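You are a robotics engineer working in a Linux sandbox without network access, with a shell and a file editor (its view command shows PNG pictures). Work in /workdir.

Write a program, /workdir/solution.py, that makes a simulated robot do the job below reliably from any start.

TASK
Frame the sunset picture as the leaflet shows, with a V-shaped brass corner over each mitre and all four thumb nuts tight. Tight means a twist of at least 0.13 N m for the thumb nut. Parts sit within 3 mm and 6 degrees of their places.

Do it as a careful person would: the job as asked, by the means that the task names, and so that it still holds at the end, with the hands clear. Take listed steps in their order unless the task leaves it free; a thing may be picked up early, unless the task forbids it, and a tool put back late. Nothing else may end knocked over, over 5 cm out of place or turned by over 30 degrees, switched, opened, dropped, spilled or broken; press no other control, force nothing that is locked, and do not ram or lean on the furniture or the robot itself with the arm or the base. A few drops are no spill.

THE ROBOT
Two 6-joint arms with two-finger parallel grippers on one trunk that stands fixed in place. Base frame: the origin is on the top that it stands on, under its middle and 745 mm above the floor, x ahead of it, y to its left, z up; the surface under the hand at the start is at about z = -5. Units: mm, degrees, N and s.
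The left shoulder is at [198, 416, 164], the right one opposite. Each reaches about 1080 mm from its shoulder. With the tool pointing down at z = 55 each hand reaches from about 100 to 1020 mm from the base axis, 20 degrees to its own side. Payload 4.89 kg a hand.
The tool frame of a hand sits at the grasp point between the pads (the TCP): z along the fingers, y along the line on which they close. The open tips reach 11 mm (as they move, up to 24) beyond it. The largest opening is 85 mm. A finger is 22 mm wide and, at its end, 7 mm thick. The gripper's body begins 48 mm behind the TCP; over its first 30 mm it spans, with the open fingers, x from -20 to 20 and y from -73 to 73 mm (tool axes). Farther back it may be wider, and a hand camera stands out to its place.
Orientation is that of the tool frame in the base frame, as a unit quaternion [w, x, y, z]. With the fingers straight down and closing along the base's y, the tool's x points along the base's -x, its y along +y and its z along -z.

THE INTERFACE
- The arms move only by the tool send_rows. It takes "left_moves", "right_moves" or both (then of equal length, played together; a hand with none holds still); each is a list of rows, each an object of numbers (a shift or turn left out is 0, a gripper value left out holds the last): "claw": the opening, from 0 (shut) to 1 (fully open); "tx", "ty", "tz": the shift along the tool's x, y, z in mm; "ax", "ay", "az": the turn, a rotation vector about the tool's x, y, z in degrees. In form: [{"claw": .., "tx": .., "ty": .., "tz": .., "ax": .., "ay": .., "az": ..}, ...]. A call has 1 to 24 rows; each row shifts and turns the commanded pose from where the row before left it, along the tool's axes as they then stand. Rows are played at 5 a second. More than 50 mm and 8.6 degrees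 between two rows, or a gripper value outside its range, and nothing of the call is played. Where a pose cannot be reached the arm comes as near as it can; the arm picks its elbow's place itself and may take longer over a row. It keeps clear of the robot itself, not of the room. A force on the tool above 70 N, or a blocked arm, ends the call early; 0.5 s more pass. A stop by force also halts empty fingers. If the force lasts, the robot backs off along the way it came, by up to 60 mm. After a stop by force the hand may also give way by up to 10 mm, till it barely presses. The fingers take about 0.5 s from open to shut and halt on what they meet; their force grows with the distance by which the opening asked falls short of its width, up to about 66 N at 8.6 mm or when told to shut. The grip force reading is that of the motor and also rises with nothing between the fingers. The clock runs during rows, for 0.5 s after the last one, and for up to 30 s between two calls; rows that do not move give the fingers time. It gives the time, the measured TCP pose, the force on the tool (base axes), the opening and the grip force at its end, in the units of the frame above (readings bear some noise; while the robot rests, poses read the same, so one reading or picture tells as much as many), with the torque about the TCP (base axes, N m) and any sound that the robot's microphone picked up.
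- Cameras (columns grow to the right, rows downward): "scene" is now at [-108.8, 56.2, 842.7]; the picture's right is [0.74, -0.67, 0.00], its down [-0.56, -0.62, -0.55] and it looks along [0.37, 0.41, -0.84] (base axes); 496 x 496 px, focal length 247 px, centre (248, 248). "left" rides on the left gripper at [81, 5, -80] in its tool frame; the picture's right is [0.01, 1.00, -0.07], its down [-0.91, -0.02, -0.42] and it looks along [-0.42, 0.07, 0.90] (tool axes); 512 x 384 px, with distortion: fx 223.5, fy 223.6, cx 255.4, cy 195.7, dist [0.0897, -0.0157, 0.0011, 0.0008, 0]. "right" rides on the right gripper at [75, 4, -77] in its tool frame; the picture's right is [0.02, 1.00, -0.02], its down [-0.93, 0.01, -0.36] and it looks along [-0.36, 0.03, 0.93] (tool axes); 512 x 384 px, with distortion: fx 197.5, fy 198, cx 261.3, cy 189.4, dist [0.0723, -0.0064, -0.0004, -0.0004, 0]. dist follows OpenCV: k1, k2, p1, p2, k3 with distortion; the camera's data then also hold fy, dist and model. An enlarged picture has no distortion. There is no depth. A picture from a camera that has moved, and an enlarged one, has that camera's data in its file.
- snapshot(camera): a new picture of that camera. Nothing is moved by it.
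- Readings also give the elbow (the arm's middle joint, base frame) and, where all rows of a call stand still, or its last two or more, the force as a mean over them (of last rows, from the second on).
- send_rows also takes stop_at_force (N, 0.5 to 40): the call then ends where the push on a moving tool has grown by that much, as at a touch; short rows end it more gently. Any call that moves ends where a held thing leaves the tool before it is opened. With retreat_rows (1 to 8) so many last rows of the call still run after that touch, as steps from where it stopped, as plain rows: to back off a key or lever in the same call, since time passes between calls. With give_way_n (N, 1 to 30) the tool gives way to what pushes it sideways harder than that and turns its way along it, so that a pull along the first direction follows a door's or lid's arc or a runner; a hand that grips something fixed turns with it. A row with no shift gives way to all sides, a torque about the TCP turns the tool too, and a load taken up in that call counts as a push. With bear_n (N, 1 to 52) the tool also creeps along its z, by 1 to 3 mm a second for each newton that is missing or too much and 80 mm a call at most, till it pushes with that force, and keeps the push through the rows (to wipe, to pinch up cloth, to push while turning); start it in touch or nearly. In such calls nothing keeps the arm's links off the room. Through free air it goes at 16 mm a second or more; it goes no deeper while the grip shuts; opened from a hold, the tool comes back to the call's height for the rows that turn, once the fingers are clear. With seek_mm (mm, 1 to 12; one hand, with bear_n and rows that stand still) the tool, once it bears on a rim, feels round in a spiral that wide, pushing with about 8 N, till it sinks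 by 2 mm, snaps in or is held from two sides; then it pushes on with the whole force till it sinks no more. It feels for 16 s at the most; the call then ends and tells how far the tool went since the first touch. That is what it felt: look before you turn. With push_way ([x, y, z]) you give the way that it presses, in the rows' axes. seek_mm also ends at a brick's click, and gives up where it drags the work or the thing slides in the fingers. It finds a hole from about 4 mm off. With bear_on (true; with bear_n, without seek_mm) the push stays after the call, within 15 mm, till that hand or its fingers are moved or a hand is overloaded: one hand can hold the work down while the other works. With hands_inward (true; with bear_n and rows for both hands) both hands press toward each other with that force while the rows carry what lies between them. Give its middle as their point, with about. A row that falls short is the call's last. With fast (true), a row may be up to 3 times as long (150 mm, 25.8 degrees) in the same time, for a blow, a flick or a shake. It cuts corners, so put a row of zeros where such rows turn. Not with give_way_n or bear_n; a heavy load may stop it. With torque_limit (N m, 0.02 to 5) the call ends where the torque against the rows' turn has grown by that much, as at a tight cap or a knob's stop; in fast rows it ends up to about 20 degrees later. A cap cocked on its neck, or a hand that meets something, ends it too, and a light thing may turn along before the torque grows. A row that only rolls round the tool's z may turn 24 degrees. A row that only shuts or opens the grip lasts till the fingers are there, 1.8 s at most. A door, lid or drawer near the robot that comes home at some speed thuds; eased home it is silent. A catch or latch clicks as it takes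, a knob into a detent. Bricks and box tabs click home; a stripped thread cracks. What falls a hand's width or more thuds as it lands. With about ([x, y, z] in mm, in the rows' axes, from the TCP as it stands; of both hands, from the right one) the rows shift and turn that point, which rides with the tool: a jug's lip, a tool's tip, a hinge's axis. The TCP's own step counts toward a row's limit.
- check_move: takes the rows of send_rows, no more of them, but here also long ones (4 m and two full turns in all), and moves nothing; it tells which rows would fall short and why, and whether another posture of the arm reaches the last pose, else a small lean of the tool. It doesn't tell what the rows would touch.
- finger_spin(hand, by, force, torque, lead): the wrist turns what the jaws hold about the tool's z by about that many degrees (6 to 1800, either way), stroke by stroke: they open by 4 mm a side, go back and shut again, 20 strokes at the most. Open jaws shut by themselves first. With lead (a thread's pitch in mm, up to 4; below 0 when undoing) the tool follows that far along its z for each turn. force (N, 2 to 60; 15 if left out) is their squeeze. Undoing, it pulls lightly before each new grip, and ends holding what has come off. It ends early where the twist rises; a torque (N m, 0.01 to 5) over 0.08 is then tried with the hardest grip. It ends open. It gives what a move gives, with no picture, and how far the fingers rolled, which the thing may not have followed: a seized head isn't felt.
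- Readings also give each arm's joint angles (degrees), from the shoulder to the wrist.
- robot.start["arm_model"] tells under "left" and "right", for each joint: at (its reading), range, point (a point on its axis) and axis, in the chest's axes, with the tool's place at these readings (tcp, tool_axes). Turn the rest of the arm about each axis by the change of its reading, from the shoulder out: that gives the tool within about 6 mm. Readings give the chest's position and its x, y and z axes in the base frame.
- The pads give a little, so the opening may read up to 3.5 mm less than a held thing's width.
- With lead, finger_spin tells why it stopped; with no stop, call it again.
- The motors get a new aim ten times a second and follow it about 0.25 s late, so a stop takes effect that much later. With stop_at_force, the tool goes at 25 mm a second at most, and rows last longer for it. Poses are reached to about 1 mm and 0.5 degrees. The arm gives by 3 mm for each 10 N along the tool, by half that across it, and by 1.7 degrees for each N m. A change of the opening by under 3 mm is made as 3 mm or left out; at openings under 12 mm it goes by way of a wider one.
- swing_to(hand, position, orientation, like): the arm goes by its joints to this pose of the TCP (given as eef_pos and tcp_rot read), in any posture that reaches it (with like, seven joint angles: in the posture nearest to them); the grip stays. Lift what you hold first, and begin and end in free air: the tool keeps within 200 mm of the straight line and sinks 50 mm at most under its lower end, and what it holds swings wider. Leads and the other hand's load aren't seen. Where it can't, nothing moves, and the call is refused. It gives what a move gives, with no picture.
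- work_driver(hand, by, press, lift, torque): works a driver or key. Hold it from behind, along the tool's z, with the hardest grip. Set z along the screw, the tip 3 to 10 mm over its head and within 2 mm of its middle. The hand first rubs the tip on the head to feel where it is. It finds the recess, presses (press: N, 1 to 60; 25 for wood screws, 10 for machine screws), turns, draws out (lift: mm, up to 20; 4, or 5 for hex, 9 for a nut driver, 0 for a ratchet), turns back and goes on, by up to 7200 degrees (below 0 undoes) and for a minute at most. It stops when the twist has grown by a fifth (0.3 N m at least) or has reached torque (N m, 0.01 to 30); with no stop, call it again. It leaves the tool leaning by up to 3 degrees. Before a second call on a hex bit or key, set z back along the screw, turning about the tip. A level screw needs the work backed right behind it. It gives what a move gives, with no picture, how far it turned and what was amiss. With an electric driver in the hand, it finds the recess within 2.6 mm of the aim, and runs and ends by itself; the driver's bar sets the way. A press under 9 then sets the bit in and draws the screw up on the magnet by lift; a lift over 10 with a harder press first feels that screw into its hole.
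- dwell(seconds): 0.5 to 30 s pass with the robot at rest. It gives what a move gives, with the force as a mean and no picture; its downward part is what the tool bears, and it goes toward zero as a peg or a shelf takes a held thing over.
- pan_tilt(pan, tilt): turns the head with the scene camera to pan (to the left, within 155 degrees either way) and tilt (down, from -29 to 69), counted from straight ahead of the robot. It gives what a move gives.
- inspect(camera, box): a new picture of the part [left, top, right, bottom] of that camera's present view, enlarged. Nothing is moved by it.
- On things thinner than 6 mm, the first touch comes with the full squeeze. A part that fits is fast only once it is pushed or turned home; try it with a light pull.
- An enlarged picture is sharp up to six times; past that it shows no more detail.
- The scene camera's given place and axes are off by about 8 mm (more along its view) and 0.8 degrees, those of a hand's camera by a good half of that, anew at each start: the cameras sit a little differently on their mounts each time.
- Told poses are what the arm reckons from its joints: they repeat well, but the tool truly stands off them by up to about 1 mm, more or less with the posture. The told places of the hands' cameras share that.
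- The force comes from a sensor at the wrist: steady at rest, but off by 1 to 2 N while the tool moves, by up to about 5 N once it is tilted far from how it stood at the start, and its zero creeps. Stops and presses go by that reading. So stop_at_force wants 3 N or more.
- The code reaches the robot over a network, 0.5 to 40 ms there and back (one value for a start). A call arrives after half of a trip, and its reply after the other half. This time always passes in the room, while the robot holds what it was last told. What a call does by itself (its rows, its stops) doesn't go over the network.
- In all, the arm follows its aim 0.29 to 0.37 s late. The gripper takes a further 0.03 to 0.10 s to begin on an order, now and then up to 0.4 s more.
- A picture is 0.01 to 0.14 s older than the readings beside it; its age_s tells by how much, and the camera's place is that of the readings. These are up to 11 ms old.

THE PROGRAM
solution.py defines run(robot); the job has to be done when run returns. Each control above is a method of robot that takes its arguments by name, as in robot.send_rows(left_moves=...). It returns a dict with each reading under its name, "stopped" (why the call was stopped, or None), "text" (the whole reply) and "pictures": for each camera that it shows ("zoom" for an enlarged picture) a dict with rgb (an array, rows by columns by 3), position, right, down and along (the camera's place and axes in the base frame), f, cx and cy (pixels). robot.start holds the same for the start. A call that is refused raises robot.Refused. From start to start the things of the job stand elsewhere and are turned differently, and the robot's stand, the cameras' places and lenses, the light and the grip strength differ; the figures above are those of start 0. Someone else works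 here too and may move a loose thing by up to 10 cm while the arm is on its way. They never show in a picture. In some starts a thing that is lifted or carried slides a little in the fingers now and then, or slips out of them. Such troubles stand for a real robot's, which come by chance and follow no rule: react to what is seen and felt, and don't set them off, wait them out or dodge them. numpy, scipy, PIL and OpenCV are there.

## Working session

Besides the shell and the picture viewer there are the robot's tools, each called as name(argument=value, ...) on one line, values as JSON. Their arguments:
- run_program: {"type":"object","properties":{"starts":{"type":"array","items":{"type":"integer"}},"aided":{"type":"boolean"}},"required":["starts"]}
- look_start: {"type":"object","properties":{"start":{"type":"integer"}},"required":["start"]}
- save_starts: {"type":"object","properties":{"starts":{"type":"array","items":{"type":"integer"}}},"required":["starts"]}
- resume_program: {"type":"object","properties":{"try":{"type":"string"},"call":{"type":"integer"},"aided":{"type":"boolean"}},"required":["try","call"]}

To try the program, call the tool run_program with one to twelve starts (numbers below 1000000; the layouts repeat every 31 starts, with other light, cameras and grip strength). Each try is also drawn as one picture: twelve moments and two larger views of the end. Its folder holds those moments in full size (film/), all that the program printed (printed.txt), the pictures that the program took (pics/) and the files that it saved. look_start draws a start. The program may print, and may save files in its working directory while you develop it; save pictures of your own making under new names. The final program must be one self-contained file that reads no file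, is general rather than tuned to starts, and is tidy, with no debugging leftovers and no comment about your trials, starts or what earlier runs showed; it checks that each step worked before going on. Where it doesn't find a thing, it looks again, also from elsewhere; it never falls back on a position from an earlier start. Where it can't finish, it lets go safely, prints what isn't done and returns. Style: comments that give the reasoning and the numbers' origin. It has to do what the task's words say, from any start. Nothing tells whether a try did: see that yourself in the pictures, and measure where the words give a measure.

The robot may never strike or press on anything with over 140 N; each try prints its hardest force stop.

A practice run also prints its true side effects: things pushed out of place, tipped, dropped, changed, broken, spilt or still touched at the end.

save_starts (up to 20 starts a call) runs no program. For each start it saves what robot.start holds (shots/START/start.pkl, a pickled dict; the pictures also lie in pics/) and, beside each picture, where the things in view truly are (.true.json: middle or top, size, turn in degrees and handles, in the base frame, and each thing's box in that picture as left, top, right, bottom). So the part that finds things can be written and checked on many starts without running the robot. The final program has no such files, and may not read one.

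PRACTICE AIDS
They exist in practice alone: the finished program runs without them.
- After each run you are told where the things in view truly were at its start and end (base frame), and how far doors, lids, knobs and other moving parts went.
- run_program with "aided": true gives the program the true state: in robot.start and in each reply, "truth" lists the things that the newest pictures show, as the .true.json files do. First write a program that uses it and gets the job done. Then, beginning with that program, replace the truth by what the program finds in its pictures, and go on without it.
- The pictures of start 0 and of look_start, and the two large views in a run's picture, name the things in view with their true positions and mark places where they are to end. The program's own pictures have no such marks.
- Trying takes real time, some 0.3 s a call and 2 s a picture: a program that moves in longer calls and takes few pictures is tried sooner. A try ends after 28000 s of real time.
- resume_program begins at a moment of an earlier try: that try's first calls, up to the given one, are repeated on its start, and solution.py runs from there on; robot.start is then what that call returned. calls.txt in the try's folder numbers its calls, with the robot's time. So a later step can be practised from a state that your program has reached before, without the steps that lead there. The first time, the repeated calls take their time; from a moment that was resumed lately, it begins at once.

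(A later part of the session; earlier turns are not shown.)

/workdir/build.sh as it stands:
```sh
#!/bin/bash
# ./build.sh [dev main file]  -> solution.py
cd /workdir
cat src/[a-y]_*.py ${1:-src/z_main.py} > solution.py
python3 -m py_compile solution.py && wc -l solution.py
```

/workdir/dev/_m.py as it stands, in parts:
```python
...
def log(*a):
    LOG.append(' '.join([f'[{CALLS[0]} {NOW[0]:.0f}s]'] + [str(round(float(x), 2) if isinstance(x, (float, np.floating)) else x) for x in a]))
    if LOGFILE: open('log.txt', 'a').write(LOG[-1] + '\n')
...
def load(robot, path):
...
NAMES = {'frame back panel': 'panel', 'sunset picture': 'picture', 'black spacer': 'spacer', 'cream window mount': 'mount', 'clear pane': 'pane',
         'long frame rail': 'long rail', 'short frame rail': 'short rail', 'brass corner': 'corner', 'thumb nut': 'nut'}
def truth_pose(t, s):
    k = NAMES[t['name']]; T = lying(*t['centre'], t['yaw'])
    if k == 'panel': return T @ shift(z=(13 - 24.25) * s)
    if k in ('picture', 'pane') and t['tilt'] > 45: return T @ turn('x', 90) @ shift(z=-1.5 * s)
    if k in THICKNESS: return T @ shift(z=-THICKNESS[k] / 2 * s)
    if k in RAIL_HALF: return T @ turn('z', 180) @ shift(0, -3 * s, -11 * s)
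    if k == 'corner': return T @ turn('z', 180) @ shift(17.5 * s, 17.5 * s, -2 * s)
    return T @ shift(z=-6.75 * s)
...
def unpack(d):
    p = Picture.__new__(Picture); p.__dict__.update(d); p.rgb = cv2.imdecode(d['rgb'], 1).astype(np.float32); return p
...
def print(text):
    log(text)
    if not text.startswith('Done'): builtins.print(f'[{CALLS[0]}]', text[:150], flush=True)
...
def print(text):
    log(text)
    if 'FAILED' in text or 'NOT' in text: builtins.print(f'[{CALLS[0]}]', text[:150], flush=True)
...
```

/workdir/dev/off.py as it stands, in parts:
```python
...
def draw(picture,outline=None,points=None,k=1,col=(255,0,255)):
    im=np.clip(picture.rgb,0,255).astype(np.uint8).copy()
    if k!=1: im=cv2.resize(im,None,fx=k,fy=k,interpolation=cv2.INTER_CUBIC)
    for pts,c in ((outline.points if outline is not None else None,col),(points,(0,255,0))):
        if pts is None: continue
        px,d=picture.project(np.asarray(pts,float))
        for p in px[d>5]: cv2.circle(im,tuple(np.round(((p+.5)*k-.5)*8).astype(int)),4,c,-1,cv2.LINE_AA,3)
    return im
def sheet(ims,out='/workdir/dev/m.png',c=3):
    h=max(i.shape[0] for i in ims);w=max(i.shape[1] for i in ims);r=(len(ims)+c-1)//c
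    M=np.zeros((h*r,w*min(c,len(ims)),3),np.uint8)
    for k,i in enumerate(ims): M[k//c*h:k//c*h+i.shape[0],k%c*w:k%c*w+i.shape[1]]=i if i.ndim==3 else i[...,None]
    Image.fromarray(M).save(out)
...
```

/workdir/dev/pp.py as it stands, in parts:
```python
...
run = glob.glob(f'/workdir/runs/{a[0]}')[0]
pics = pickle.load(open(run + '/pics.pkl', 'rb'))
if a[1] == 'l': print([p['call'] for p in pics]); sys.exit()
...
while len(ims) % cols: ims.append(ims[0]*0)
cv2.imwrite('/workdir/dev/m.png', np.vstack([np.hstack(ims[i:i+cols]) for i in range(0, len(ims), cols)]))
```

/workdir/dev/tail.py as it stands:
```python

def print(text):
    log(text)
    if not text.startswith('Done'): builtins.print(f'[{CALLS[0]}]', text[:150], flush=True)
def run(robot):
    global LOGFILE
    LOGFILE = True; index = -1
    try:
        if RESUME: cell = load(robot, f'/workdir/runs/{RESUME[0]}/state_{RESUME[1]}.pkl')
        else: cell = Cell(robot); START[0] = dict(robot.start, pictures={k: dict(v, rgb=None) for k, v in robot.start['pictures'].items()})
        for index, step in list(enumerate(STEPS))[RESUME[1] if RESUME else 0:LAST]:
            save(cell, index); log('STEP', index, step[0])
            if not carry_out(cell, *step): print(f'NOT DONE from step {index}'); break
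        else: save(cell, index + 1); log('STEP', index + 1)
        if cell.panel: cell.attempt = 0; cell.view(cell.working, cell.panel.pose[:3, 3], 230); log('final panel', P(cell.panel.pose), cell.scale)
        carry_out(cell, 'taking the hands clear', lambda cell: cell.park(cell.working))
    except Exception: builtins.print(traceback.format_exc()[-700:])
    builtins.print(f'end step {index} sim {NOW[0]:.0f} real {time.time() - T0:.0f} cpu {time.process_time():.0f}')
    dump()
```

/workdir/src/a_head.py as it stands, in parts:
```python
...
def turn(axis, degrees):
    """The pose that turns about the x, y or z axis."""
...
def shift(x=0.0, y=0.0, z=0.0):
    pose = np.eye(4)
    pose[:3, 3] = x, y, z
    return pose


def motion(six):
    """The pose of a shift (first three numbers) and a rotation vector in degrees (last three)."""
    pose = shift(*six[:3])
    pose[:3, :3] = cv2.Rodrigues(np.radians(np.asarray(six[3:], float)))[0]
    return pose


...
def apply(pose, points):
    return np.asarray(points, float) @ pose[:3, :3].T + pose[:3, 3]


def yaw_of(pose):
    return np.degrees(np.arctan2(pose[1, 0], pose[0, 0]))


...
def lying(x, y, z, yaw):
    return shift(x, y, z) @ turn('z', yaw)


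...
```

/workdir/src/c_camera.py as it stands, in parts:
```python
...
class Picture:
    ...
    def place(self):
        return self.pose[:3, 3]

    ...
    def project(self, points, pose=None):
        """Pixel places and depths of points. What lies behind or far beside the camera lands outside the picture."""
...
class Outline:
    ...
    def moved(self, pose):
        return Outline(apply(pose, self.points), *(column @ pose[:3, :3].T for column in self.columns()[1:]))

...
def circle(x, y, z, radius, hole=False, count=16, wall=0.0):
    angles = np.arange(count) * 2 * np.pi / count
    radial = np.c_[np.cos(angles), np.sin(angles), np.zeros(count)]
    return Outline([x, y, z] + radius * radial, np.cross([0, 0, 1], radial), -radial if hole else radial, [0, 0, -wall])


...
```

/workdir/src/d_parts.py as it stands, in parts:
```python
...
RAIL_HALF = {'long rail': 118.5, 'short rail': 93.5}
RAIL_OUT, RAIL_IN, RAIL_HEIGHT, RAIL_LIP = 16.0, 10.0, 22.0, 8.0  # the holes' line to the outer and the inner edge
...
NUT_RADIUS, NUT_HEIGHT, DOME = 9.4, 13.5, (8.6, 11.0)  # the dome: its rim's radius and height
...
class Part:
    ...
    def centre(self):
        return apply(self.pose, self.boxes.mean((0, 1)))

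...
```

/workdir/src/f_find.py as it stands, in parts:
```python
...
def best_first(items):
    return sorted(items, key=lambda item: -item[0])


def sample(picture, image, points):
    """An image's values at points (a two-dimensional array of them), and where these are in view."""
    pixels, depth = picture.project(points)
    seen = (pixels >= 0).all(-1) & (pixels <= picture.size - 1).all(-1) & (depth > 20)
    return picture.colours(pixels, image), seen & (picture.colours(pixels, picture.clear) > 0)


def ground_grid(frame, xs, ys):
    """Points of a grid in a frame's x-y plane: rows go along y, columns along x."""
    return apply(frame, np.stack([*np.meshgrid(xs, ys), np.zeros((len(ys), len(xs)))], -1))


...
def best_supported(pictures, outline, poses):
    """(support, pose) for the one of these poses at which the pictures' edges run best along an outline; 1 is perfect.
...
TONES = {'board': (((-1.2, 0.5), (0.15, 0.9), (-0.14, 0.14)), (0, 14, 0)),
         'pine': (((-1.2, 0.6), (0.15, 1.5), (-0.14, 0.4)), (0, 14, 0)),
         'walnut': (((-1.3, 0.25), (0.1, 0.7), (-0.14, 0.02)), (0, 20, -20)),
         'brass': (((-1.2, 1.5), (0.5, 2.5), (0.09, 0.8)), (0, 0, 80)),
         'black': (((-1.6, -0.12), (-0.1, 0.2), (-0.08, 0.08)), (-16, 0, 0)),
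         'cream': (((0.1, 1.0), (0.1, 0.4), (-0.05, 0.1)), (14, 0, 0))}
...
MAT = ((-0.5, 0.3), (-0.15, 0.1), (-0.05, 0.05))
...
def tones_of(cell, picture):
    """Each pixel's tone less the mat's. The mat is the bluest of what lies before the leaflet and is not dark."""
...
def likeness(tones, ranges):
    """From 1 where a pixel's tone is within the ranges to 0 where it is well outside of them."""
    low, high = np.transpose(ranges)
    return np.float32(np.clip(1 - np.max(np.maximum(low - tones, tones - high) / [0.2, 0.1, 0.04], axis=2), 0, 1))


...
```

```bash
cd /workdir && cat > dev/mm.py <<'E'
#!/usr/bin/env python3
# dev/mm.py RUN start:call start:call ... [-c cols -s scale]: montage across tries -> dev/m.png
import sys, pickle, cv2, numpy as np, glob
a = sys.argv[1:]; cols, sc = 3, 0.8
if '-c' in a: i = a.index('-c'); cols = int(a[i+1]); del a[i:i+2]
if '-s' in a: i = a.index('-s'); sc = float(a[i+1]); del a[i:i+2]
ims, last = [], None
for item in a[1:]:
    s, calls = item.split(':')
    pics = pickle.load(open(glob.glob(f'/workdir/runs/{a[0]}_start{s}')[0] + '/pics.pkl', 'rb'))
    for c in calls.split(','):
        p = min(pics, key=lambda p: abs(p['call'] - int(c)))
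        im = cv2.imdecode(p['rgb'], 1)[..., ::-1].copy(); im = cv2.resize(im, (int(512*sc), int(384*sc)), interpolation=cv2.INTER_AREA)
        cv2.putText(im, f"{s}:{p['call']}", (3, 14), 0, .5, (0, 255, 255), 1); ims.append(im)
cols = min(cols, len(ims))
while len(ims) % cols: ims.append(ims[0]*0)
cv2.imwrite('/workdir/dev/m.png', np.vstack([np.hstack(ims[i:i+cols]) for i in range(0, len(ims), cols)]))
E
python3 dev/mm.py 037 189:350,556 190:315,346 191:269,290 193:290 195:285 200:350 -s 0.85; for s in 189:short:335:600 190:long:300:380 191:long:255:330 193:long:270:300 195:long:270:310 200:long:335:440; do IFS=: read a b c d <<< $s; echo == $a; python3 dev/pp.py 037_start$a t $b $c $d | head -6; done
```

```text
== 189
342 [((113, -76, 5), -85, 0), ((378, 18, 7), 94, 90)]
358 [((113, -76, 5), -85, 0), ((378, 20, 7), 95, 90)]
374 [((113, -76, 5), -85, 0), ((374, 21, 7), 94, 90)]
390 [((113, -76, 5), -85, 0), ((376, 22, 7), 93, 90)]
424 [((300, 40, 71), 0, 0), ((376, 22, 7), 93, 90)]
427 [((264, 5, 70), 0, 1), ((376, 22, 7), 93, 90)]
== 190
307 [((219, 51, 23), -111, 0), ((404, -40, 35), 29, 125)]
323 [((244, 36, 23), -109, 0), ((419, -42, 37), 40, 129)]
333 [((263, -16, 23), -94, 0), ((448, -47, 37), 56, 107)]
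356 [((297, -62, 23), -82, 0), ((476, -44, 36), 74, 90)]
379 [((300, -65, 23), -81, 0), ((499, -39, 19), 86, 121)]
== 191
267 [((181, -263, 7), 178, 0), ((351, -71, 3), -7, 49)]
277 [((181, -263, 7), 178, 0), ((343, -141, 3), -10, 49)]
307 [((181, -267, 7), 175, 0), ((342, -170, 3), -14, 49)]
== 193
284 [((277, 78, 23), -98, 0), ((340, -154, 5), -2, 49)]
== 195
283 [((255, 140, 20), -178, 0), ((278, -198, 4), 175, 49)]
293 [((255, 140, 20), -178, 0), ((272, -169, 4), 176, 49)]
== 200
342 [((211, -280, 2), 172, 0), ((355, -32, 27), -121, 49)]
358 [((211, -280, 2), 172, 0), ((353, -32, 27), -120, 49)]
374 [((211, -280, 2), 172, 0), ((351, -33, 27), -120, 49)]
390 [((211, -280, 2), 172, 0), ((350, -33, 27), -120, 49)]
```

View /workdir/dev/m.png

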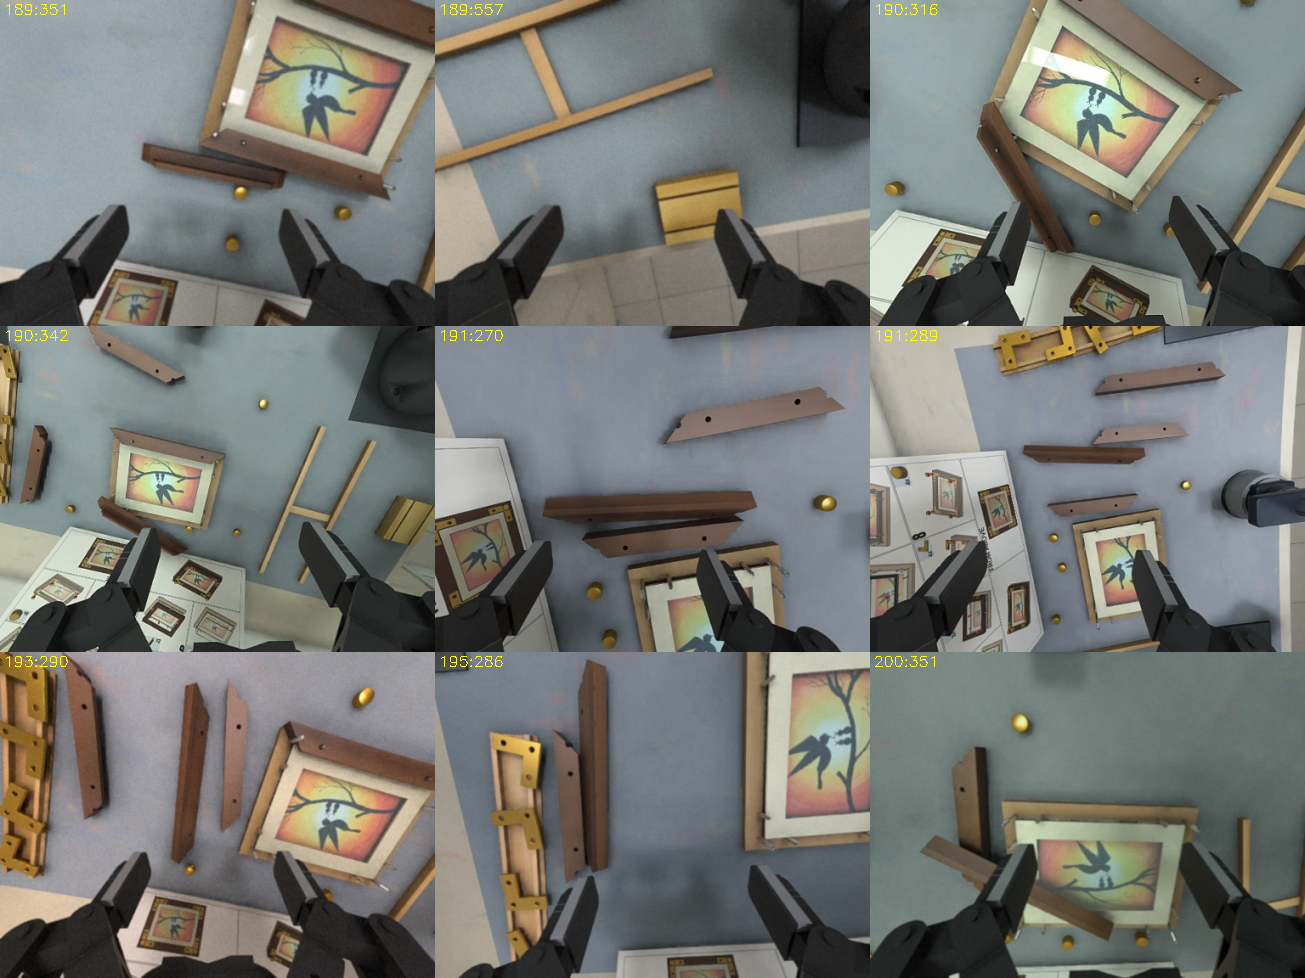

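```bash
cd /workdir && grep -E "DROPPED|straddle|Trouble|shove|rescue|feel|STEP 1[6-9]|measure nut|grip nut" runs/037_start202/log.txt | sed -E 's/ [0-9]+s\]/]/; s/Trouble with [^:]*: /T: /; s/stopped in row.*left the tool.*/left the tool/; s/shove.*/shove/; s/measure nut \[.*\]/m/' | awk -F'[][]' '$2>560' | cut -c1-60 | tr '\n' ';' | cut -c1-2500; echo; python3 dev/pp.py 037_start202 t nut 570 1100 | awk 'NR%2==1' | head -30 | cut -c1-150
```

```text
[561] m 1.0;[565] m 0.88;[569] m 0.85;[571] grip nut 17.5 17.58;[573] DROPPED nut [403.4  18.2  91.2 -91.9   0.1];[573] T: dropped.;[584] m 0.64;[584] rescue nut False 3.79;[595] straddle nut 17.96 26.73;[596] grip nut 16.8 16.8;[609] m 0.94;[613] m 1.0;[617] m 1.0;[619] grip nut 17.2 17.58;[636] T: the nut does not go down.;[653] m 0.92;[653] rescue nut True 4.0;[658] straddle nut 18.39 1.54;[659] grip nut 17.2 17.2;[672] grip nut 15.5 17.2;[682] grip nut 16.0 17.2;[695] m 0.8;[695] rescue nut True 4.0;[700] straddle nut 18.71 1.85;[701] grip nut 17.5 17.5;[717] m 1.0;[721] m 0.88;[725] m 0.94;[727] grip nut 17.5 17.58;[742] STEP 17 a thumb nut;[752] m 0.94;[756] m 0.86;[760] m 0.85;[762] grip nut 17.2 17.58;[777] STEP 18 a thumb nut;[787] m 1.0;[791] m 0.84;[795] m 0.73;[797] grip nut 17.2 17.58;[799] DROPPED nut [317.4  -9.2  91.1  88.2   0. ];[799] T: dropped.;[815] m 0.98;[815] rescue nut False 2.63;[826] straddle nut 18.71 32.28;[827] grip nut 17.5 17.5;[840] m 0.82;[840] rescue nut True 4.0;[845] straddle nut 18.39 1.04;[846] grip nut 17.2 17.2;[862] m 0.8;[862] rescue nut True 4.0;[867] straddle nut 18.71 1.25;[868] grip nut 17.5 17.5;[884] m 0.8;[884] rescue nut True 4.0;[889] straddle nut 18.39 1.64;[890] grip nut 17.2 17.2;[906] m 0.78;[906] rescue nut True 4.0;[911] straddle nut 18.39 1.54;[912] grip nut 17.2 17.2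;[928] m 0.8;[928] rescue nut True 4.0;[933] straddle nut 18.71 1.15;[934] grip nut 17.5 17.5;[943] T: the nut cannot be brought to lie as it should.;[955] m 0.76;[955] rescue nut False 4.0;[966] straddle nut 18.71 1.65;[967] grip nut 17.5 17.5;[981] m 0.79;[981] rescue nut True 4.0;[987] straddle nut 18.71 1.55;[988] grip nut 17.5 17.5;[1005] m 0.84;[1005] rescue nut True 4.0;[1011] straddle nut 18.71 1.25;[1012] grip nut 17.5 17.5;[1029] m 0.82;[1029] rescue nut True 4.0;[1035] straddle nut 18.39 1.44;[1036] grip nut 17.2 17.2;[1053] m 0.82;[1053] rescue nut True 4.0;[1059] straddle nut 18.71 1.25;[1060] grip nut 17.5 17.5;[1077] m 0.84;[1077] rescue nut True 4.0;[1083] straddle nut 18.39 1.54;[1084] grip nut 17.2 17.2;[1093] T: the nut cannot be brought to lie as it should.;[1139] T: the nut is not where it seemed to be.;[1150] m 0.88;[1154] m 0.84;[1158] m 0.9;[1160] grip nut 17.5 17.58;[1175] STEP 19 a thumb nut;[1204] m 0.36;[1204] rescue nut False 4.0;[1215] straddle nut 0.0 26.03;[1217] shove;[1234] m 0.4;[1234] rescue nut False 4.0;[1245] straddle nut 0.0 26.23;[1247] shove;[1264] m 0.42;[1264] rescue nut False 4.0;[1275] stra

577 [((220, 94, 5), -149, 0), ((271, 225, 5), -10, 0), ((407, 4, 31), -71, 180)]
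587 [((220, 94, 5), -149, 0), ((271, 225, 5), -10, 0), ((407, 4, 31), -71, 180)]
623 [((220, 94, 5), -149, 0), ((404, 17, 68), 1, 179)]
646 [((220, 94, 5), -149, 0), ((227, -3, 5), -63, 180), ((271, 225, 5), -10, 0)]
713 [((220, 94, 5), -149, 0), ((230, -3, 5), -110, 0), ((271, 225, 5), -10, 0)]
731 [((220, 94, 5), -149, 0), ((404, 17, 69), -37, 0)]
745 [((136, -84, 5), 171, 0), ((220, 94, 5), -149, 0), ((430, -95, 47), -37, 0)]
755 [((220, 94, 5), -149, 0), ((271, 225, 5), -10, 0)]
770 [((271, 225, 5), -10, 0), ((441, 177, 69), -76, 0)]
783 [((136, -84, 5), 171, 0), ((271, 225, 5), -10, 0), ((437, 97, 47), -75, 0)]
790 [((271, 225, 5), -10, 0)]
836 [((220, 19, 5), 25, 0), ((430, -96, 47), -37, 0), ((437, 97, 47), -75, 0)]
880 [((226, 17, 5), -86, 0), ((430, -96, 47), -37, 0), ((437, 97, 47), -75, 0)]
924 [((227, 17, 5), 169, 0), ((430, -96, 47), -37, 0), ((437, 97, 47), -75, 0)]
```

```bash
cd /workdir && python3 dev/mm.py 037 202:584,609,613,653,695,815,840,1204 -c 4 -s 0.55
```

```text
(no output)
```

View /workdir/dev/m.png

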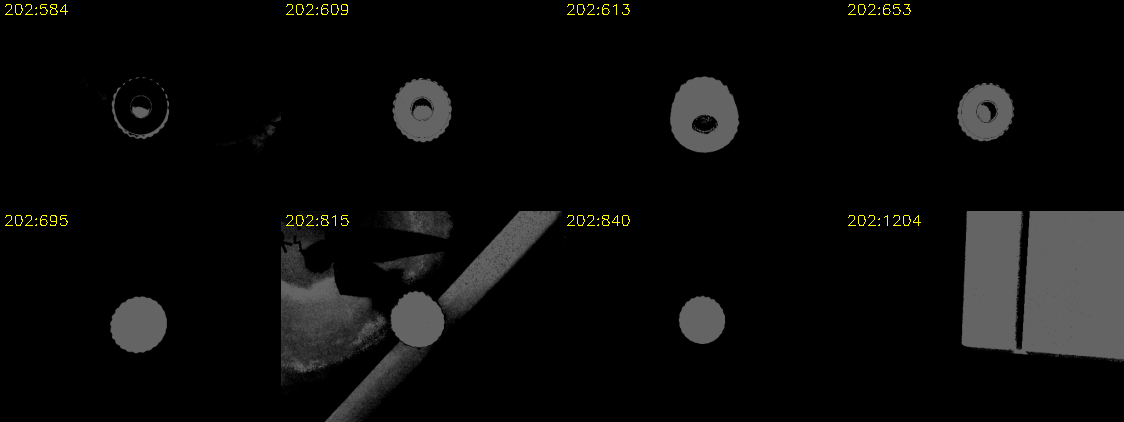

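```bash
cd /workdir && cat dev/off.py; grep -n "class Picture" -A52 src/c_camera.py | cut -c1-150 | sed -n 1,60p; ls runs/037_start202/pics | sed -n '1,6p;300,304p'; sed -n 584,586p runs/037_start202/calls.txt | cut -c1-150
```

```text
# offline helpers: from dev.off import *
import sys,os,pickle,glob,json
exec(''.join(open(f).read() for f in sorted(glob.glob('/workdir/src/[a-y]_*.py'))))
exec(open('/workdir/dev/devlib.py').read())
from PIL import Image,ImageDraw
def draw(picture,outline=None,points=None,k=1,col=(255,0,255)):
    im=np.clip(picture.rgb,0,255).astype(np.uint8).copy()
    if k!=1: im=cv2.resize(im,None,fx=k,fy=k,interpolation=cv2.INTER_CUBIC)
    for pts,c in ((outline.points if outline is not None else None,col),(points,(0,255,0))):
        if pts is None: continue
        px,d=picture.project(np.asarray(pts,float))
        for p in px[d>5]: cv2.circle(im,tuple(np.round(((p+.5)*k-.5)*8).astype(int)),4,c,-1,cv2.LINE_AA,3)
    return im
def sheet(ims,out='/workdir/dev/m.png',c=3):
    h=max(i.shape[0] for i in ims);w=max(i.shape[1] for i in ims);r=(len(ims)+c-1)//c
    M=np.zeros((h*r,w*min(c,len(ims)),3),np.uint8)
    for k,i in enumerate(ims): M[k//c*h:k//c*h+i.shape[0],k%c*w:k%c*w+i.shape[1]]=i if i.ndim==3 else i[...,None]
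    Image.fromarray(M).save(out)
def rectify(picture,frame,xr,yr,step=0.5):
    xs,ys=np.meshgrid(np.arange(*xr,step),np.arange(*yr,step)[::-1])
    px,d=picture.project(apply(frame,np.stack([xs,ys,0*xs],-1)))
    im=picture.colours(px); im[(px<0).any(-1)|(px>picture.size-1).any(-1)]=0
    return np.clip(im,0,255).astype(np.uint8)
12:class Picture:
13-    """A picture with its camera. `hidden` lists convex bodies (corner points, base frame) that stand in the way."""
14-
15-    def __init__(self, data, error=np.zeros(6), hidden=()):
16-        self.rgb = np.asarray(data['rgb'], np.float32)
17-        self.told = told_pose(data)
18-        self.pose = self.told @ motion(error)
19-        self.focal = np.array([data['f'], data.get('fy', data['f'])])
20-        self.centre = np.array([data['cx'], data['cy']]) - 0.5  # the told centre counts from the pixels' corners
21-        self.distortion = np.array(data.get('dist', np.zeros(5)), float)
22-        self.size = np.array(self.rgb.shape[1::-1])
23-        self.hidden = list(hidden)
24-
25-    @property
26-    def place(self):
27-        return self.pose[:3, 3]
28-
29-    @functools.cached_property
30-    def clear(self):
31-        return self.open_view(margin=1).astype(np.float32)
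32-
33-    @functools.cached_property
34-    def grain(self):
35-        """Which way the edges run: a vector at twice the angle of their normal, of length 1 where one is clear."""
36-        gy, gx = np.gradient(np.log(cv2.GaussianBlur(self.rgb, (0, 0), 0.8) + 20), axis=(0, 1))
37-        field = np.dstack([(gx * gx - gy * gy).sum(2), (2 * gx * gy).sum(2)])
38-        return cv2.GaussianBlur(field / ((gx * gx + gy * gy).sum(2) + 0.02 ** 2)[..., None], (0, 0), 1.2)
39-
40-    def project(self, points, pose=None):
41-        """Pixel places and depths of points. What lies behind or far beside the camera lands outside the picture."""
42-        local = apply(inverse(self.pose if pose is None else pose), points)
43-        depth = local[..., 2]
44-        x, y = local[..., 0] / np.maximum(depth, 1e-3), local[..., 1] / np.maximum(depth, 1e-3)
45-        r2 = np.minimum(x * x + y * y, 3.0)  # the lens formula folds back far outside the picture
46-        k1, k2, p1, p2, k3 = self.distortion
47-        gain = 1 + r2 * (k1 + r2 * (k2 + r2 * k3))
48-        xy = np.stack([x * gain + 2 * p1 * np.clip(x * y, -3, 3) + p2 * (r2 + 2 * np.minimum(x * x, 3)),
49-                       y * gain + 2 * p2 * np.clip(x * y, -3, 3) + p1 * (r2 + 2 * np.minimum(y * y, 3))], -1)
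50-        return np.clip(xy * self.focal + self.centre, -2e4, 2e4), depth
51-
52-    def colours(self, pixels, image=None):
53-        pixels = pixels.astype(np.float32)
54-        return cv2.remap(self.rgb if image is None else image, pixels[..., 0], pixels[..., 1], cv2.INTER_LINEAR,
55-                         borderMode=cv2.BORDER_REPLICATE)
56-
57-    def open_view(self, more=(), margin=3):
58-        """A mask of the pixels that no known body covers."""
59-        mask = np.ones(self.rgb.shape[:2], np.uint8)
60-        for body in [*self.hidden, *more]:
61-            pairs = np.array(list(itertools.combinations(body, 2)))
62-            points = (pairs[:, :1] + np.linspace(0, 1, 7)[:, None] * (pairs[:, 1:] - pairs[:, :1])).reshape(-1, 3)
63-            pixels, depth = self.project(points)
64-            if (depth > 5).sum() > 2:
000_left.json
000_left.png
000_right.json
000_right.png
000_scene.json
000_scene.png
1496_zoom.png
149_left.json
149_left.png
1511_left.json
1511_left.png
584 846.9 s inspect
585 849.2 s send_rows
586 850.0 s send_rows
```

```bash
cd /workdir && cat dev/devlib.py | cut -c1-220; cat dev/b.sh; ls dev/*main* dev/m*.py 2>/dev/null
```

```text
import pickle, os, time, traceback, builtins
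np.set_printoptions(suppress=True, precision=2, linewidth=200)
TRACE = []; CALLS = [0]; TRUTH = {}; DEBUG = []; START = [None]; NOW = [0]; LOG = []; T0 = time.time()
def log(*a):
    LOG.append(' '.join([f'[{CALLS[0]} {NOW[0]:.0f}s]'] + [str(round(float(x), 2) if isinstance(x, (float, np.floating)) else x) for x in a]))
    if LOGFILE: open('log.txt', 'a').write(LOG[-1] + '\n')
LOGFILE = False
_call = Cell.call
def call(self, name, **kw):
    CALLS[0] += 1
    r = _call(self, name, **kw); NOW[0] = r.get('time', NOW[0])
    if r.get('truth'): TRUTH['now'] = r['truth']
    TRACE.append(dict(call=CALLS[0], name=name, args=kw, **{k: v for k, v in r.items() if k != 'pictures'}))
    for line in r.get('text', '').split('\n'):
        if any(w in line.lower() for w in ('sound', 'heard', 'left the', 'slid', 'short', 'thud', 'crack', 'click')): log('   TEXT', line[:200])
    return r
Cell.call = call
def P(pose): return np.r_[pose[:3, 3], yaw_of(pose), tilt_of(pose)].round(1)
def save(cell, name):
    part = lambda p: {k: v for k, v in p.__dict__.items() if not k.startswith('nominal')}
    state = dict(cell={k: v for k, v in cell.__dict__.items() if k not in ('parts', 'left', 'right', 'panel', 'robot', 'working', 'readings')}, parts=[part(p) for p in cell.parts], panel=part(cell.panel) if cell.panel el
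                 readings={k: v for k, v in cell.readings.items() if k not in ('pictures', 'truth')}, working=cell.working.name,
                 arms={a.name: {k: v for k, v in a.__dict__.items() if k not in ('cell', 'chain')} for a in (cell.left, cell.right)}, calls=CALLS[0], start=START[0])
    pickle.dump(state, open(f'state_{name}.pkl', 'wb'))
def load(robot, path):
    state = pickle.load(open(path, 'rb'))
    class Fake: start = state['start']
    cell = Cell(Fake); cell.robot = robot; START[0] = state['start']
    cell.__dict__.update(state['cell']); cell.readings.update(state['readings']); cell.readings.update(robot and robot.start or {}); cell.working = getattr(cell, state['working'])
    def part(d):
        p = Part(d['kind'], d['pose'], d['scale']); p.__dict__.update(d); return p
    cell.parts = [part(d) for d in state['parts']]; cell.panel = part(state['panel']) if state['panel'] else None
    for a in (cell.left, cell.right): a.__dict__.update(state['arms'][a.name])
    CALLS[0] = state['calls']
    return cell
NAMES = {'frame back panel': 'panel', 'sunset picture': 'picture', 'black spacer': 'spacer', 'cream window mount': 'mount', 'clear pane': 'pane',
         'long frame rail': 'long rail', 'short frame rail': 'short rail', 'brass corner': 'corner', 'thumb nut': 'nut'}
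def truth_pose(t, s):
    k = NAMES[t['name']]; T = lying(*t['centre'], t['yaw'])
    if k == 'panel': return T @ shift(z=(13 - 24.25) * s)
    if k in ('picture', 'pane') and t['tilt'] > 45: return T @ turn('x', 90) @ shift(z=-1.5 * s)
    if k in THICKNESS: return T @ shift(z=-THICKNESS[k] / 2 * s)
    if k in RAIL_HALF: return T @ turn('z', 180) @ shift(0, -3 * s, -11 * s)
    if k == 'corner': return T @ turn('z', 180) @ shift(17.5 * s, 17.5 * s, -2 * s)
    return T @ shift(z=-6.75 * s)
def from_truth(cell, things):
    s = [t for t in things if t['name'] == 'frame back panel'][0]['size'][0] / 238
    cell.scale = s
    for t in things:
        if t['name'] in NAMES:
            p = Part(NAMES[t['name']], truth_pose(t, s), s)
            if p.kind == 'panel': cell.panel = p
            else: cell.parts.append(p)
        if t['name'] == 'framing leaflet': cell.leaflet = lying(*t['centre'][:2], t['foot_top_z'][0], t['yaw'] + 90) @ shift(-t['size'][1] / 2)
FITS = []; PICS = []
def pack(p): return dict({k: v for k, v in p.__dict__.items() if k not in ('clear', 'grain')}, rgb=cv2.imencode('.jpg', p.rgb.astype(np.uint8), [cv2.IMWRITE_JPEG_QUALITY, 97, cv2.IMWRITE_JPEG_SAMPLING_FACTOR, cv2.IMWRITE
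def unpack(d):
    p = Picture.__new__(Picture); p.__dict__.update(d); p.rgb = cv2.imdecode(d['rgb'], 1).astype(np.float32); return p
_fit_pose = fit_pose
def fit_pose(pictures, outline, pose, spread, reaches=(4, 2, 1), frame=None, hidden=(), tolerance=0.7):
    r = _fit_pose(pictures, outline, pose, spread, reaches, frame, hidden, tolerance)
    if LOGFILE: FITS.append(dict(call=CALLS[0], pictures=[pack(p) for p in pictures], outline=outline.columns(), pose=pose, spread=spread, reaches=reaches, frame=frame, hidden=hidden, tolerance=tolerance, result=r))
    return r
_init = Picture.__init__
def init(self, *a, **k):
    _init(self, *a, **k); self.call = CALLS[0]; self.truth = TRUTH.get('now')
    if LOGFILE:
        PICS.append(self)
        if len(PICS) > 12: PICS[-13] = pack(PICS[-13])
Picture.__init__ = init
def dump():
    pickle.dump(TRACE, open('trace.pkl', 'wb'))
    pickle.dump(dict(fits=FITS, debug=DEBUG), open('fits.pkl', 'wb')); pickle.dump([p if isinstance(p, dict) else pack(p) for p in PICS], open('pics.pkl', 'wb'))
#!/bin/bash
# dev/b.sh [last step] [attempts] [resume dir] [resume step]
cd /workdir; { cat src/z_main.py dev/devlib.py dev/tail.py; echo "LAST = ${1:-99}"; echo "ATTEMPTS = ${2:-4}"; if [ -n "$3" ]; then echo "RESUME = ('$3', $4)"; grep "STEP $4\b" runs/$3/log.txt >&2; else echo "RESUME = None"; fi; } > dev/_m.py; ./build.sh dev/_m.py
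dev/m1.py
dev/m2.py
dev/m3.py
dev/mkthings.py
dev/mm.py
dev/mont.py
```

```bash
cd /workdir && cat > dev/t40.py <<'E'
exec(open('dev/off.py').read())
ims=[]
for run in ['037_start202','037_start201','036_start124','036_start172','036_start173','036_start174','036_start181','036_start183']:
    pics=pickle.load(open(f'runs/{run}/pics.pkl','rb'))
    z=[p for p in pics if not p['distortion'].any() and p['size'][0]!=496]
    files=sorted(glob.glob(f'runs/{run}/pics/*_zoom.png'),key=lambda f:int(os.path.basename(f).split('_')[0]))
    cell=load(None,f'runs/{run}/state_5.pkl'); s=cell.scale
    out=[]
    for d,f in zip(z,files):
        p=unpack(d)
        if np.abs(p.rgb[...,0]-p.rgb[...,2]).max()>3: continue
        p.rgb=np.float32(Image.open(f).convert('RGB'))
        nuts=[t for t in p.truth if 'nut' in t['name']]
        if not nuts: continue
        t=min(nuts,key=lambda t:np.linalg.norm(p.project(np.array(t['centre'],float))[0]-p.size/2))
        c=np.array(t['centre'],float)
        if np.linalg.norm(p.project(c)[0]-p.size/2)>100 or p.place[2]-c[2]<200: continue
        ring=circle(0,0,0,3.1*s,count=24)
        sup,pose=best_supported([p],ring,[shift(*c+[x,y,6.75*s]) for x in np.arange(-3,3.1,.25) for y in np.arange(-3,3.1,.25)])
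        out.append((round(t['tilt']),round(float(sup),2)))
        if t['tilt']>40 or sup>.3 or len(out)<2:
            u,v=p.project(c)[0].astype(int); ims.append(cv2.resize(draw(p,ring.moved(pose))[max(v-60,0):v+60,max(u-60,0):u+60],(120,120)))
    print(run,len(z),len(files),out)
sheet(ims[:30],c=10)
E
python3 dev/t40.py
```

```text
037_start202 91 91 [(0, 0.48), (180, 0.81), (180, 0.85), (180, 0.83), (0, 0.74), (0, 0.75), (0, 0.72), (0, 0.76), (0, 0.76), (0, 0.71), (0, 0.7), (0, 0.74), (0, 0.73), (0, 0.71), (0, 0.73), (0, 0.74), (81, 0.13), (81, 0.16), (81, 0.15), (85, 0.24), (81, 0.12)]
037_start201 56 56 [(0, 0.44), (0, 0.48), (0, 0.36), (0, 0.58)]
036_start124 57 57 [(0, 0.22), (0, 0.5), (0, 0.13), (0, 0.22)]
036_start172 50 50 [(0, 0.14), (0, 0.07), (0, 0.26)]
036_start173 54 54 [(0, 0.41), (0, 0.23), (0, 0.48)]
036_start174 50 50 [(0, 0.15), (0, 0.21), (0, 0.16), (0, 0.07)]
036_start181 50 50 [(0, 0.61), (0, 0.34), (0, 0.62), (0, 0.56)]
036_start183 51 51 [(0, 0.76), (0, 0.42), (0, 0.68), (0, 0.56)]
```

View /workdir/dev/m.png

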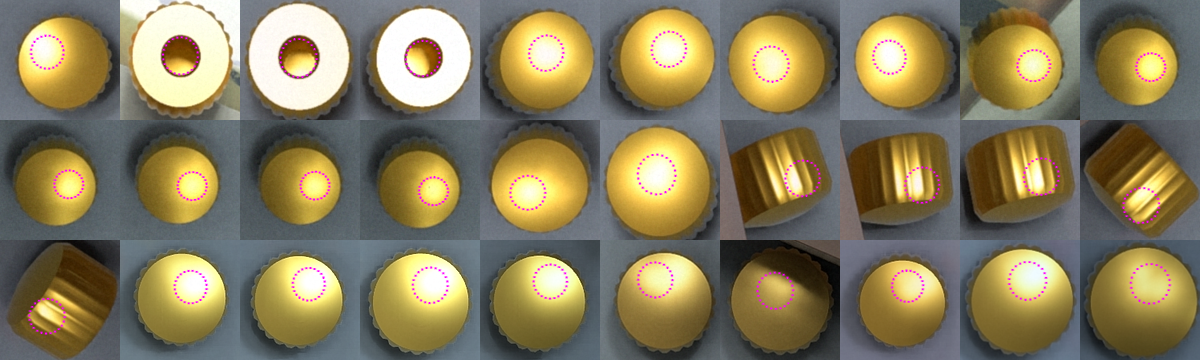

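```bash
cd /workdir && cat > dev/sil.py <<'E'
LEANING = 49
def solids_of(part):
    """Convex bodies (their corner points) that make up a nut, or a rail's foot and top."""
    if part.kind == 'nut':
        rings = ((0, NUT_RADIUS - 0.4), DOME[::-1], (NUT_HEIGHT - 0.3, 3))
        return [part.scale * np.concatenate([circle(0, 0, z, radius, count=20).points for z, radius in rings])]
    return [part.scale * np.array([(end * (RAIL_HALF[part.kind] - RAIL_OUT + y), y, z)
                                   for end in (-1, 1) for y in (inner, RAIL_OUT) for z in (low, RAIL_HEIGHT)])
            for inner, low in ((4, 0), (-RAIL_IN, RAIL_HEIGHT - RAIL_LIP))]

def resting(part, roll):
    points = apply(turn('x', roll), np.concatenate(solids_of(part)))
    return shift(0, -(points[:, 1].min() + points[:, 1].max()) / 2, -points[:, 2].min()) @ turn('x', roll)

def best_silhouette(cell, part, pictures, rolls, yaws, mode=0):
    images = [(0.5 - likeness(tones_of(cell, picture), MAT)) * picture.clear for picture in pictures]
    if mode == 1: images = [(likeness(tones_of(cell, picture), TONES['walnut'][0]) - .5) * picture.clear for picture in pictures]
    if mode == 2: images = [(0.5 - likeness(tones_of(cell, picture), ((-0.6, 0.3), (-0.2, 0.12), (-0.06, 0.06)))) * picture.clear for picture in pictures]
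    if mode == 3: images = [np.clip(np.maximum(t[..., 1] / .2, -t[..., 0] / .7) - 1, -1, 1) / 2 * picture.clear for picture in pictures for t in [tones_of(cell, picture)]]
    solids = solids_of(part)
    def cover(pose):
        total = 0
        for picture, image in zip(pictures, images):
            mask = np.zeros(image.shape, np.uint8)
            for solid in solids:
                cv2.fillConvexPoly(mask, cv2.convexHull(np.int32(8 * picture.project(apply(pose, solid))[0])), 1, shift=3)
            total += image[mask > 0].sum()
        return total
    fits = []
    for roll, yaw in itertools.product(rolls, yaws):
        place, rest = lying(*part.centre[:2], cell.table, yaw_of(part.pose) + yaw), resting(part, roll)
        for step in np.kron([[2], [0.7], [0.3]], np.diag([1, 1, 0, 0, 0, 0.5])[[1, 5, 0]]):
            mark, place = best_first((cover(pose @ rest), pose) for pose in (place @ motion(k * step) for k in range(-3, 4)))[0]
        fits.append((mark, roll, place))
    return best_first(fits), images
E
cat > dev/t41.py <<'E'
exec(open('dev/off.py').read()); exec(open('dev/sil.py').read())
ims=[]; rng=np.random.default_rng(0)
for run in ['187','189','191','193','195','200']:
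    run='037_start'+run
    F=pickle.load(open(f'runs/{run}/fits.pkl','rb'))['fits']
    cell=load(None,f'runs/{run}/state_7.pkl'); s=cell.scale; n=0; seen={}
    for f in F:
        if len(f['pictures'])!=2 or f['spread'][0]!=4 or abs(f['outline'][0][0,2]-22*s)>.5: continue
        ps=[unpack(d) for d in f['pictures']]
        t=min([t for t in ps[1].truth if 'rail' in t['name']],key=lambda t:np.linalg.norm(t['centre']-f['pose'][:3,3]))
        if np.linalg.norm((t['centre']-f['pose'][:3,3])[:2])>20 or t['centre'][2]>cell.table+16: continue
        seen[round(t['tilt'])]=seen.get(round(t['tilt']),0)+1
        if seen[round(t['tilt'])]>2: continue
        part=Part(NAMES[t['name']],truth_pose(t,s)@lying(*rng.normal(0,2,2),0,rng.normal(0,1)),s)
        out=[]
        for mode in range(4):
            fits,images=best_silhouette(cell,part,ps,(0,49,180,270),(0,180),mode)
            out.append([(r,int(abs((yaw_of(p)-yaw_of(part.pose)+180)%360-180)>90),round(float(m/fits[0][0]),2)) for m,r,p in fits[:2]])
            if mode in (0,3) and seen[round(t['tilt'])]==1:
                u,v=np.clip(ps[1].project(part.centre)[0].astype(int),110,[402,274])
                if mode==0: ims.append(draw(ps[1])[v-110:v+110,u-110:u+110])
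                ims.append(np.uint8(255*(images[1]+.5))[v-110:v+110,u-110:u+110])
        print(run[-3:],f['call'],t['name'][:5],round(t['tilt']),*[f'{a[:2]} {b}' for a,b in out],sep=' | ')
sheet(ims[:18],c=6)
E
time python3 dev/t41.py
```

```text
187 | 314 | long  | 49 | (49, 0) (49, 1, 0.92) | (49, 0) (49, 1, 0.93) | (49, 0) (49, 1, 0.91) | (49, 0) (49, 1, 0.91)
187 | 344 | long  | 49 | (49, 0) (49, 1, 0.89) | (49, 0) (49, 1, 0.91) | (49, 0) (49, 1, 0.88) | (49, 0) (49, 1, 0.9)
189 | 269 | long  | 0 | (0, 0) (49, 0, 0.99) | (49, 0) (0, 0, 0.99) | (0, 0) (49, 0, 0.96) | (0, 0) (49, 0, 0.96)
189 | 300 | long  | 0 | (0, 0) (180, 1, 0.93) | (0, 0) (49, 0, 0.92) | (0, 0) (180, 1, 0.93) | (0, 0) (180, 1, 0.95)
189 | 351 | short | 90 | (49, 1) (49, 0, 0.93) | (270, 0) (0, 1, 0.99) | (49, 1) (49, 0, 0.93) | (49, 1) (49, 0, 0.93)
189 | 367 | short | 90 | (49, 1) (49, 0, 0.92) | (270, 0) (49, 1, 1.0) | (49, 1) (49, 0, 0.91) | (49, 1) (49, 0, 0.92)
191 | 270 | long  | 49 | (49, 0) (49, 1, 0.91) | (49, 0) (49, 1, 0.89) | (49, 0) (0, 0, 0.91) | (49, 0) (49, 1, 0.92)
191 | 286 | long  | 49 | (49, 0) (180, 1, 0.88) | (49, 0) (49, 1, 0.89) | (49, 0) (180, 1, 0.89) | (49, 0) (180, 1, 0.9)
191 | 382 | long  | 0 | (0, 0) (180, 1, 0.93) | (0, 0) (49, 0, 0.93) | (0, 0) (180, 1, 0.93) | (0, 0) (180, 1, 0.94)
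193 | 293 | long  | 49 | (49, 0) (49, 1, 0.88) | (49, 0) (49, 1, 0.85) | (49, 0) (0, 0, 0.89) | (49, 0) (49, 1, 0.9)
193 | 354 | long  | 49 | (49, 0) (49, 1, 0.88) | (49, 0) (49, 1, 0.9) | (49, 0) (49, 1, 0.88) | (49, 0) (49, 1, 0.89)
195 | 286 | long  | 49 | (49, 0) (49, 1, 0.95) | (49, 0) (49, 1, 0.97) | (49, 0) (49, 1, 0.95) | (49, 0) (49, 1, 0.96)
195 | 296 | long  | 49 | (49, 0) (49, 1, 0.88) | (49, 0) (49, 1, 0.94) | (49, 0) (0, 0, 0.89) | (49, 0) (0, 0, 0.9)
200 | 422 | long  | 0 | (0, 0) (180, 1, 0.94) | (0, 0) (49, 0, 0.94) | (0, 0) (180, 1, 0.94) | (0, 0) (180, 1, 0.97)
200 | 446 | long  | 0 | (0, 0) (180, 1, 0.9) | (0, 0) (49, 0, 0.92) | (0, 0) (180, 1, 0.92) | (0, 0) (180, 1, 0.94)
real	0m16.104s
user	0m15.865s
sys	0m0.367s
```

View /workdir/dev/m.png

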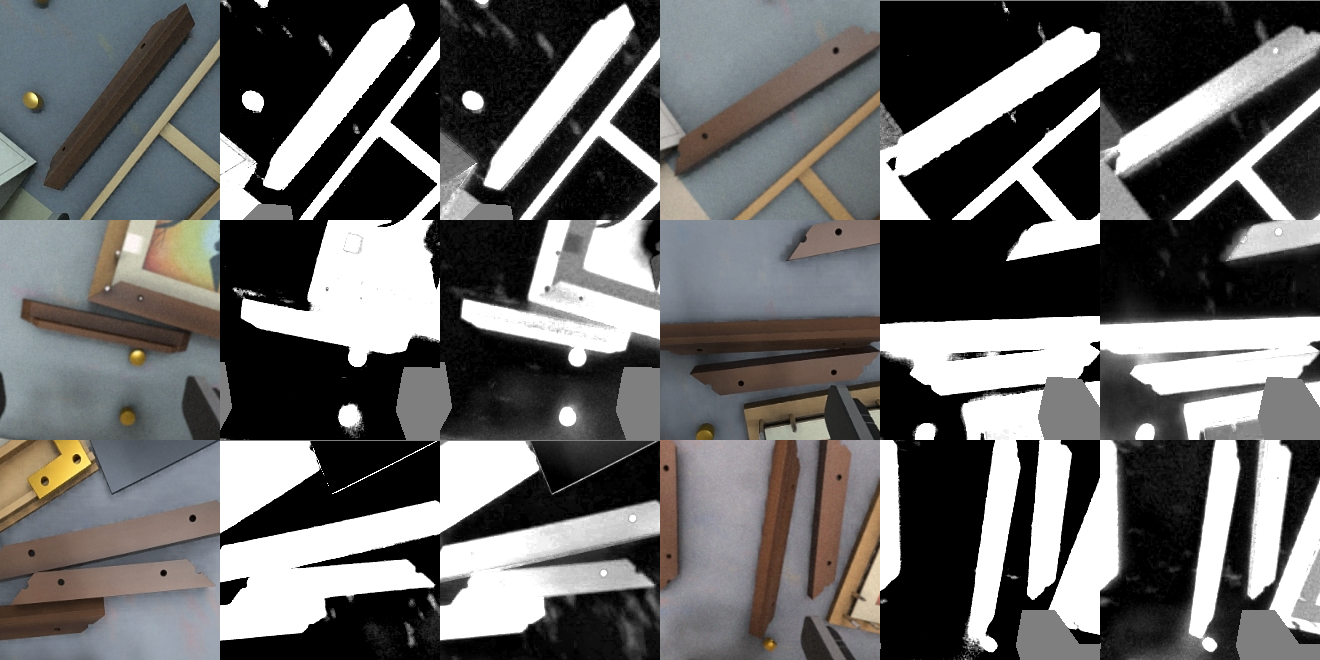

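```bash
cd /workdir && cat > dev/t42.py <<'E'
exec(open('dev/off.py').read())
R={}
for run in sorted(glob.glob('runs/03[67]_start*')):
    if not os.path.exists(run+'/fits.pkl') or not os.path.exists(run+'/state_5.pkl'): continue
    F=pickle.load(open(f'{run}/fits.pkl','rb'))['fits']
    s=load(None,f'{run}/state_5.pkl').scale
    for f in F:
        if f['spread'][0]!=4: continue
        k={22:'rail',11:'nut',4:'corner'}.get(round(f['outline'][0][0,2]/s))
        if not k: continue
        ts=[t for t in f['pictures'][-1]['truth'] if k in t['name']]
        t=min(ts,key=lambda t:np.linalg.norm(t['centre']-f['pose'][:3,3]),default=None)
        if t is None or np.linalg.norm((t['centre']-f['pose'][:3,3])[:2])>(35 if k=='corner' else 20): c='false'
        else: c=round(t['tilt']/10)*10; c=0 if k=='corner' and c==180 else c
        R.setdefault((k,str(c)),[]).append(round(float(f['result'][1]),2))
for k in sorted(R): v=sorted(R[k]); print(k,len(v),v[:9],v[-5:])
E
python3 dev/t42.py; python3 - <<'E'
s=open('/workdir/dev/t40.py').read()
a=s.index("        ring=circle"); b=s.index("    print(run")
s=s[:a]+'''        top=shift(*c+[0,0,6.75*s])
        middles=ground_grid(top,*[np.arange(-3,3.1,.5)]*2).reshape(-1,1,3)
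        inner,outer=(sample(p,np.log(p.rgb.sum(2)+30),middles+circle(0,0,0,r*s,count=24).points)[0] for r in (2.4,4.0))
        out.append((round(t['tilt']),round(float(np.percentile(outer-inner,25,axis=1).max()),2)))
'''+s[b:].replace('sheet(ims[:30],c=10)','')
open('/workdir/dev/t40b.py','w').write(s)
E
python3 dev/t40b.py
```

```text
('corner', '0') 40 [0.97, 0.99, 0.99, 1.0, 1.0, 1.0, 1.0, 1.0, 1.0] [1.0, 1.0, 1.0, 1.0, 1.0]
('corner', 'false') 1 [0.23] [0.23]
('nut', '0') 39 [0.78, 0.8, 0.8, 0.8, 0.8, 0.82, 0.85, 0.88, 0.94] [1.0, 1.0, 1.0, 1.0, 1.0]
('nut', '180') 3 [0.64, 0.92, 0.94] [0.64, 0.92, 0.94]
('nut', '80') 5 [0.44, 0.46, 0.5, 0.57, 0.59] [0.44, 0.46, 0.5, 0.57, 0.59]
('nut', 'false') 15 [0.36, 0.38, 0.4, 0.4, 0.42, 0.42, 0.76, 0.79, 0.82] [0.84, 0.84, 1.0, 1.0, 1.0]
('rail', '0') 69 [0.2, 0.59, 0.78, 0.8, 0.82, 0.82, 0.82, 0.84, 0.84] [0.99, 0.99, 0.99, 1.0, 1.0]
('rail', '10') 1 [0.89] [0.89]
('rail', '120') 1 [0.25] [0.25]
('rail', '50') 37 [0.16, 0.21, 0.28, 0.29, 0.3, 0.3, 0.31, 0.33, 0.35] [0.58, 0.62, 0.65, 0.68, 0.75]
('rail', '90') 3 [0.3, 0.38, 0.5] [0.3, 0.38, 0.5]
('rail', 'false') 29 [0.18, 0.2, 0.2, 0.22, 0.23, 0.24, 0.24, 0.24, 0.27] [0.44, 0.47, 0.49, 0.52, 0.53]
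037_start202 91 91 [(0, -0.04), (180, 0.44), (180, 0.16), (180, 0.17), (0, -0.12), (0, -0.12), (0, -0.13), (0, -0.13), (0, -0.08), (0, -0.05), (0, -0.06), (0, -0.06), (0, -0.04), (0, -0.06), (0, -0.07), (0, -0.11), (81, 0.04), (81, 0.03), (81, 0.01), (85, -0.04), (81, 0.0)]
037_start201 56 56 [(0, -0.03), (0, -0.02), (0, -0.02), (0, -0.02)]
036_start124 57 57 [(0, -0.02), (0, -0.04), (0, -0.02), (0, -0.03)]
036_start172 50 50 [(0, -0.01), (0, -0.01), (0, -0.01)]
036_start173 54 54 [(0, -0.02), (0, -0.02), (0, -0.05)]
036_start174 50 50 [(0, -0.01), (0, -0.01), (0, 0.01), (0, 0.02)]
036_start181 50 50 [(0, -0.05), (0, -0.0), (0, -0.05), (0, -0.02)]
036_start183 51 51 [(0, -0.03), (0, -0.03), (0, -0.05), (0, -0.02)]
```

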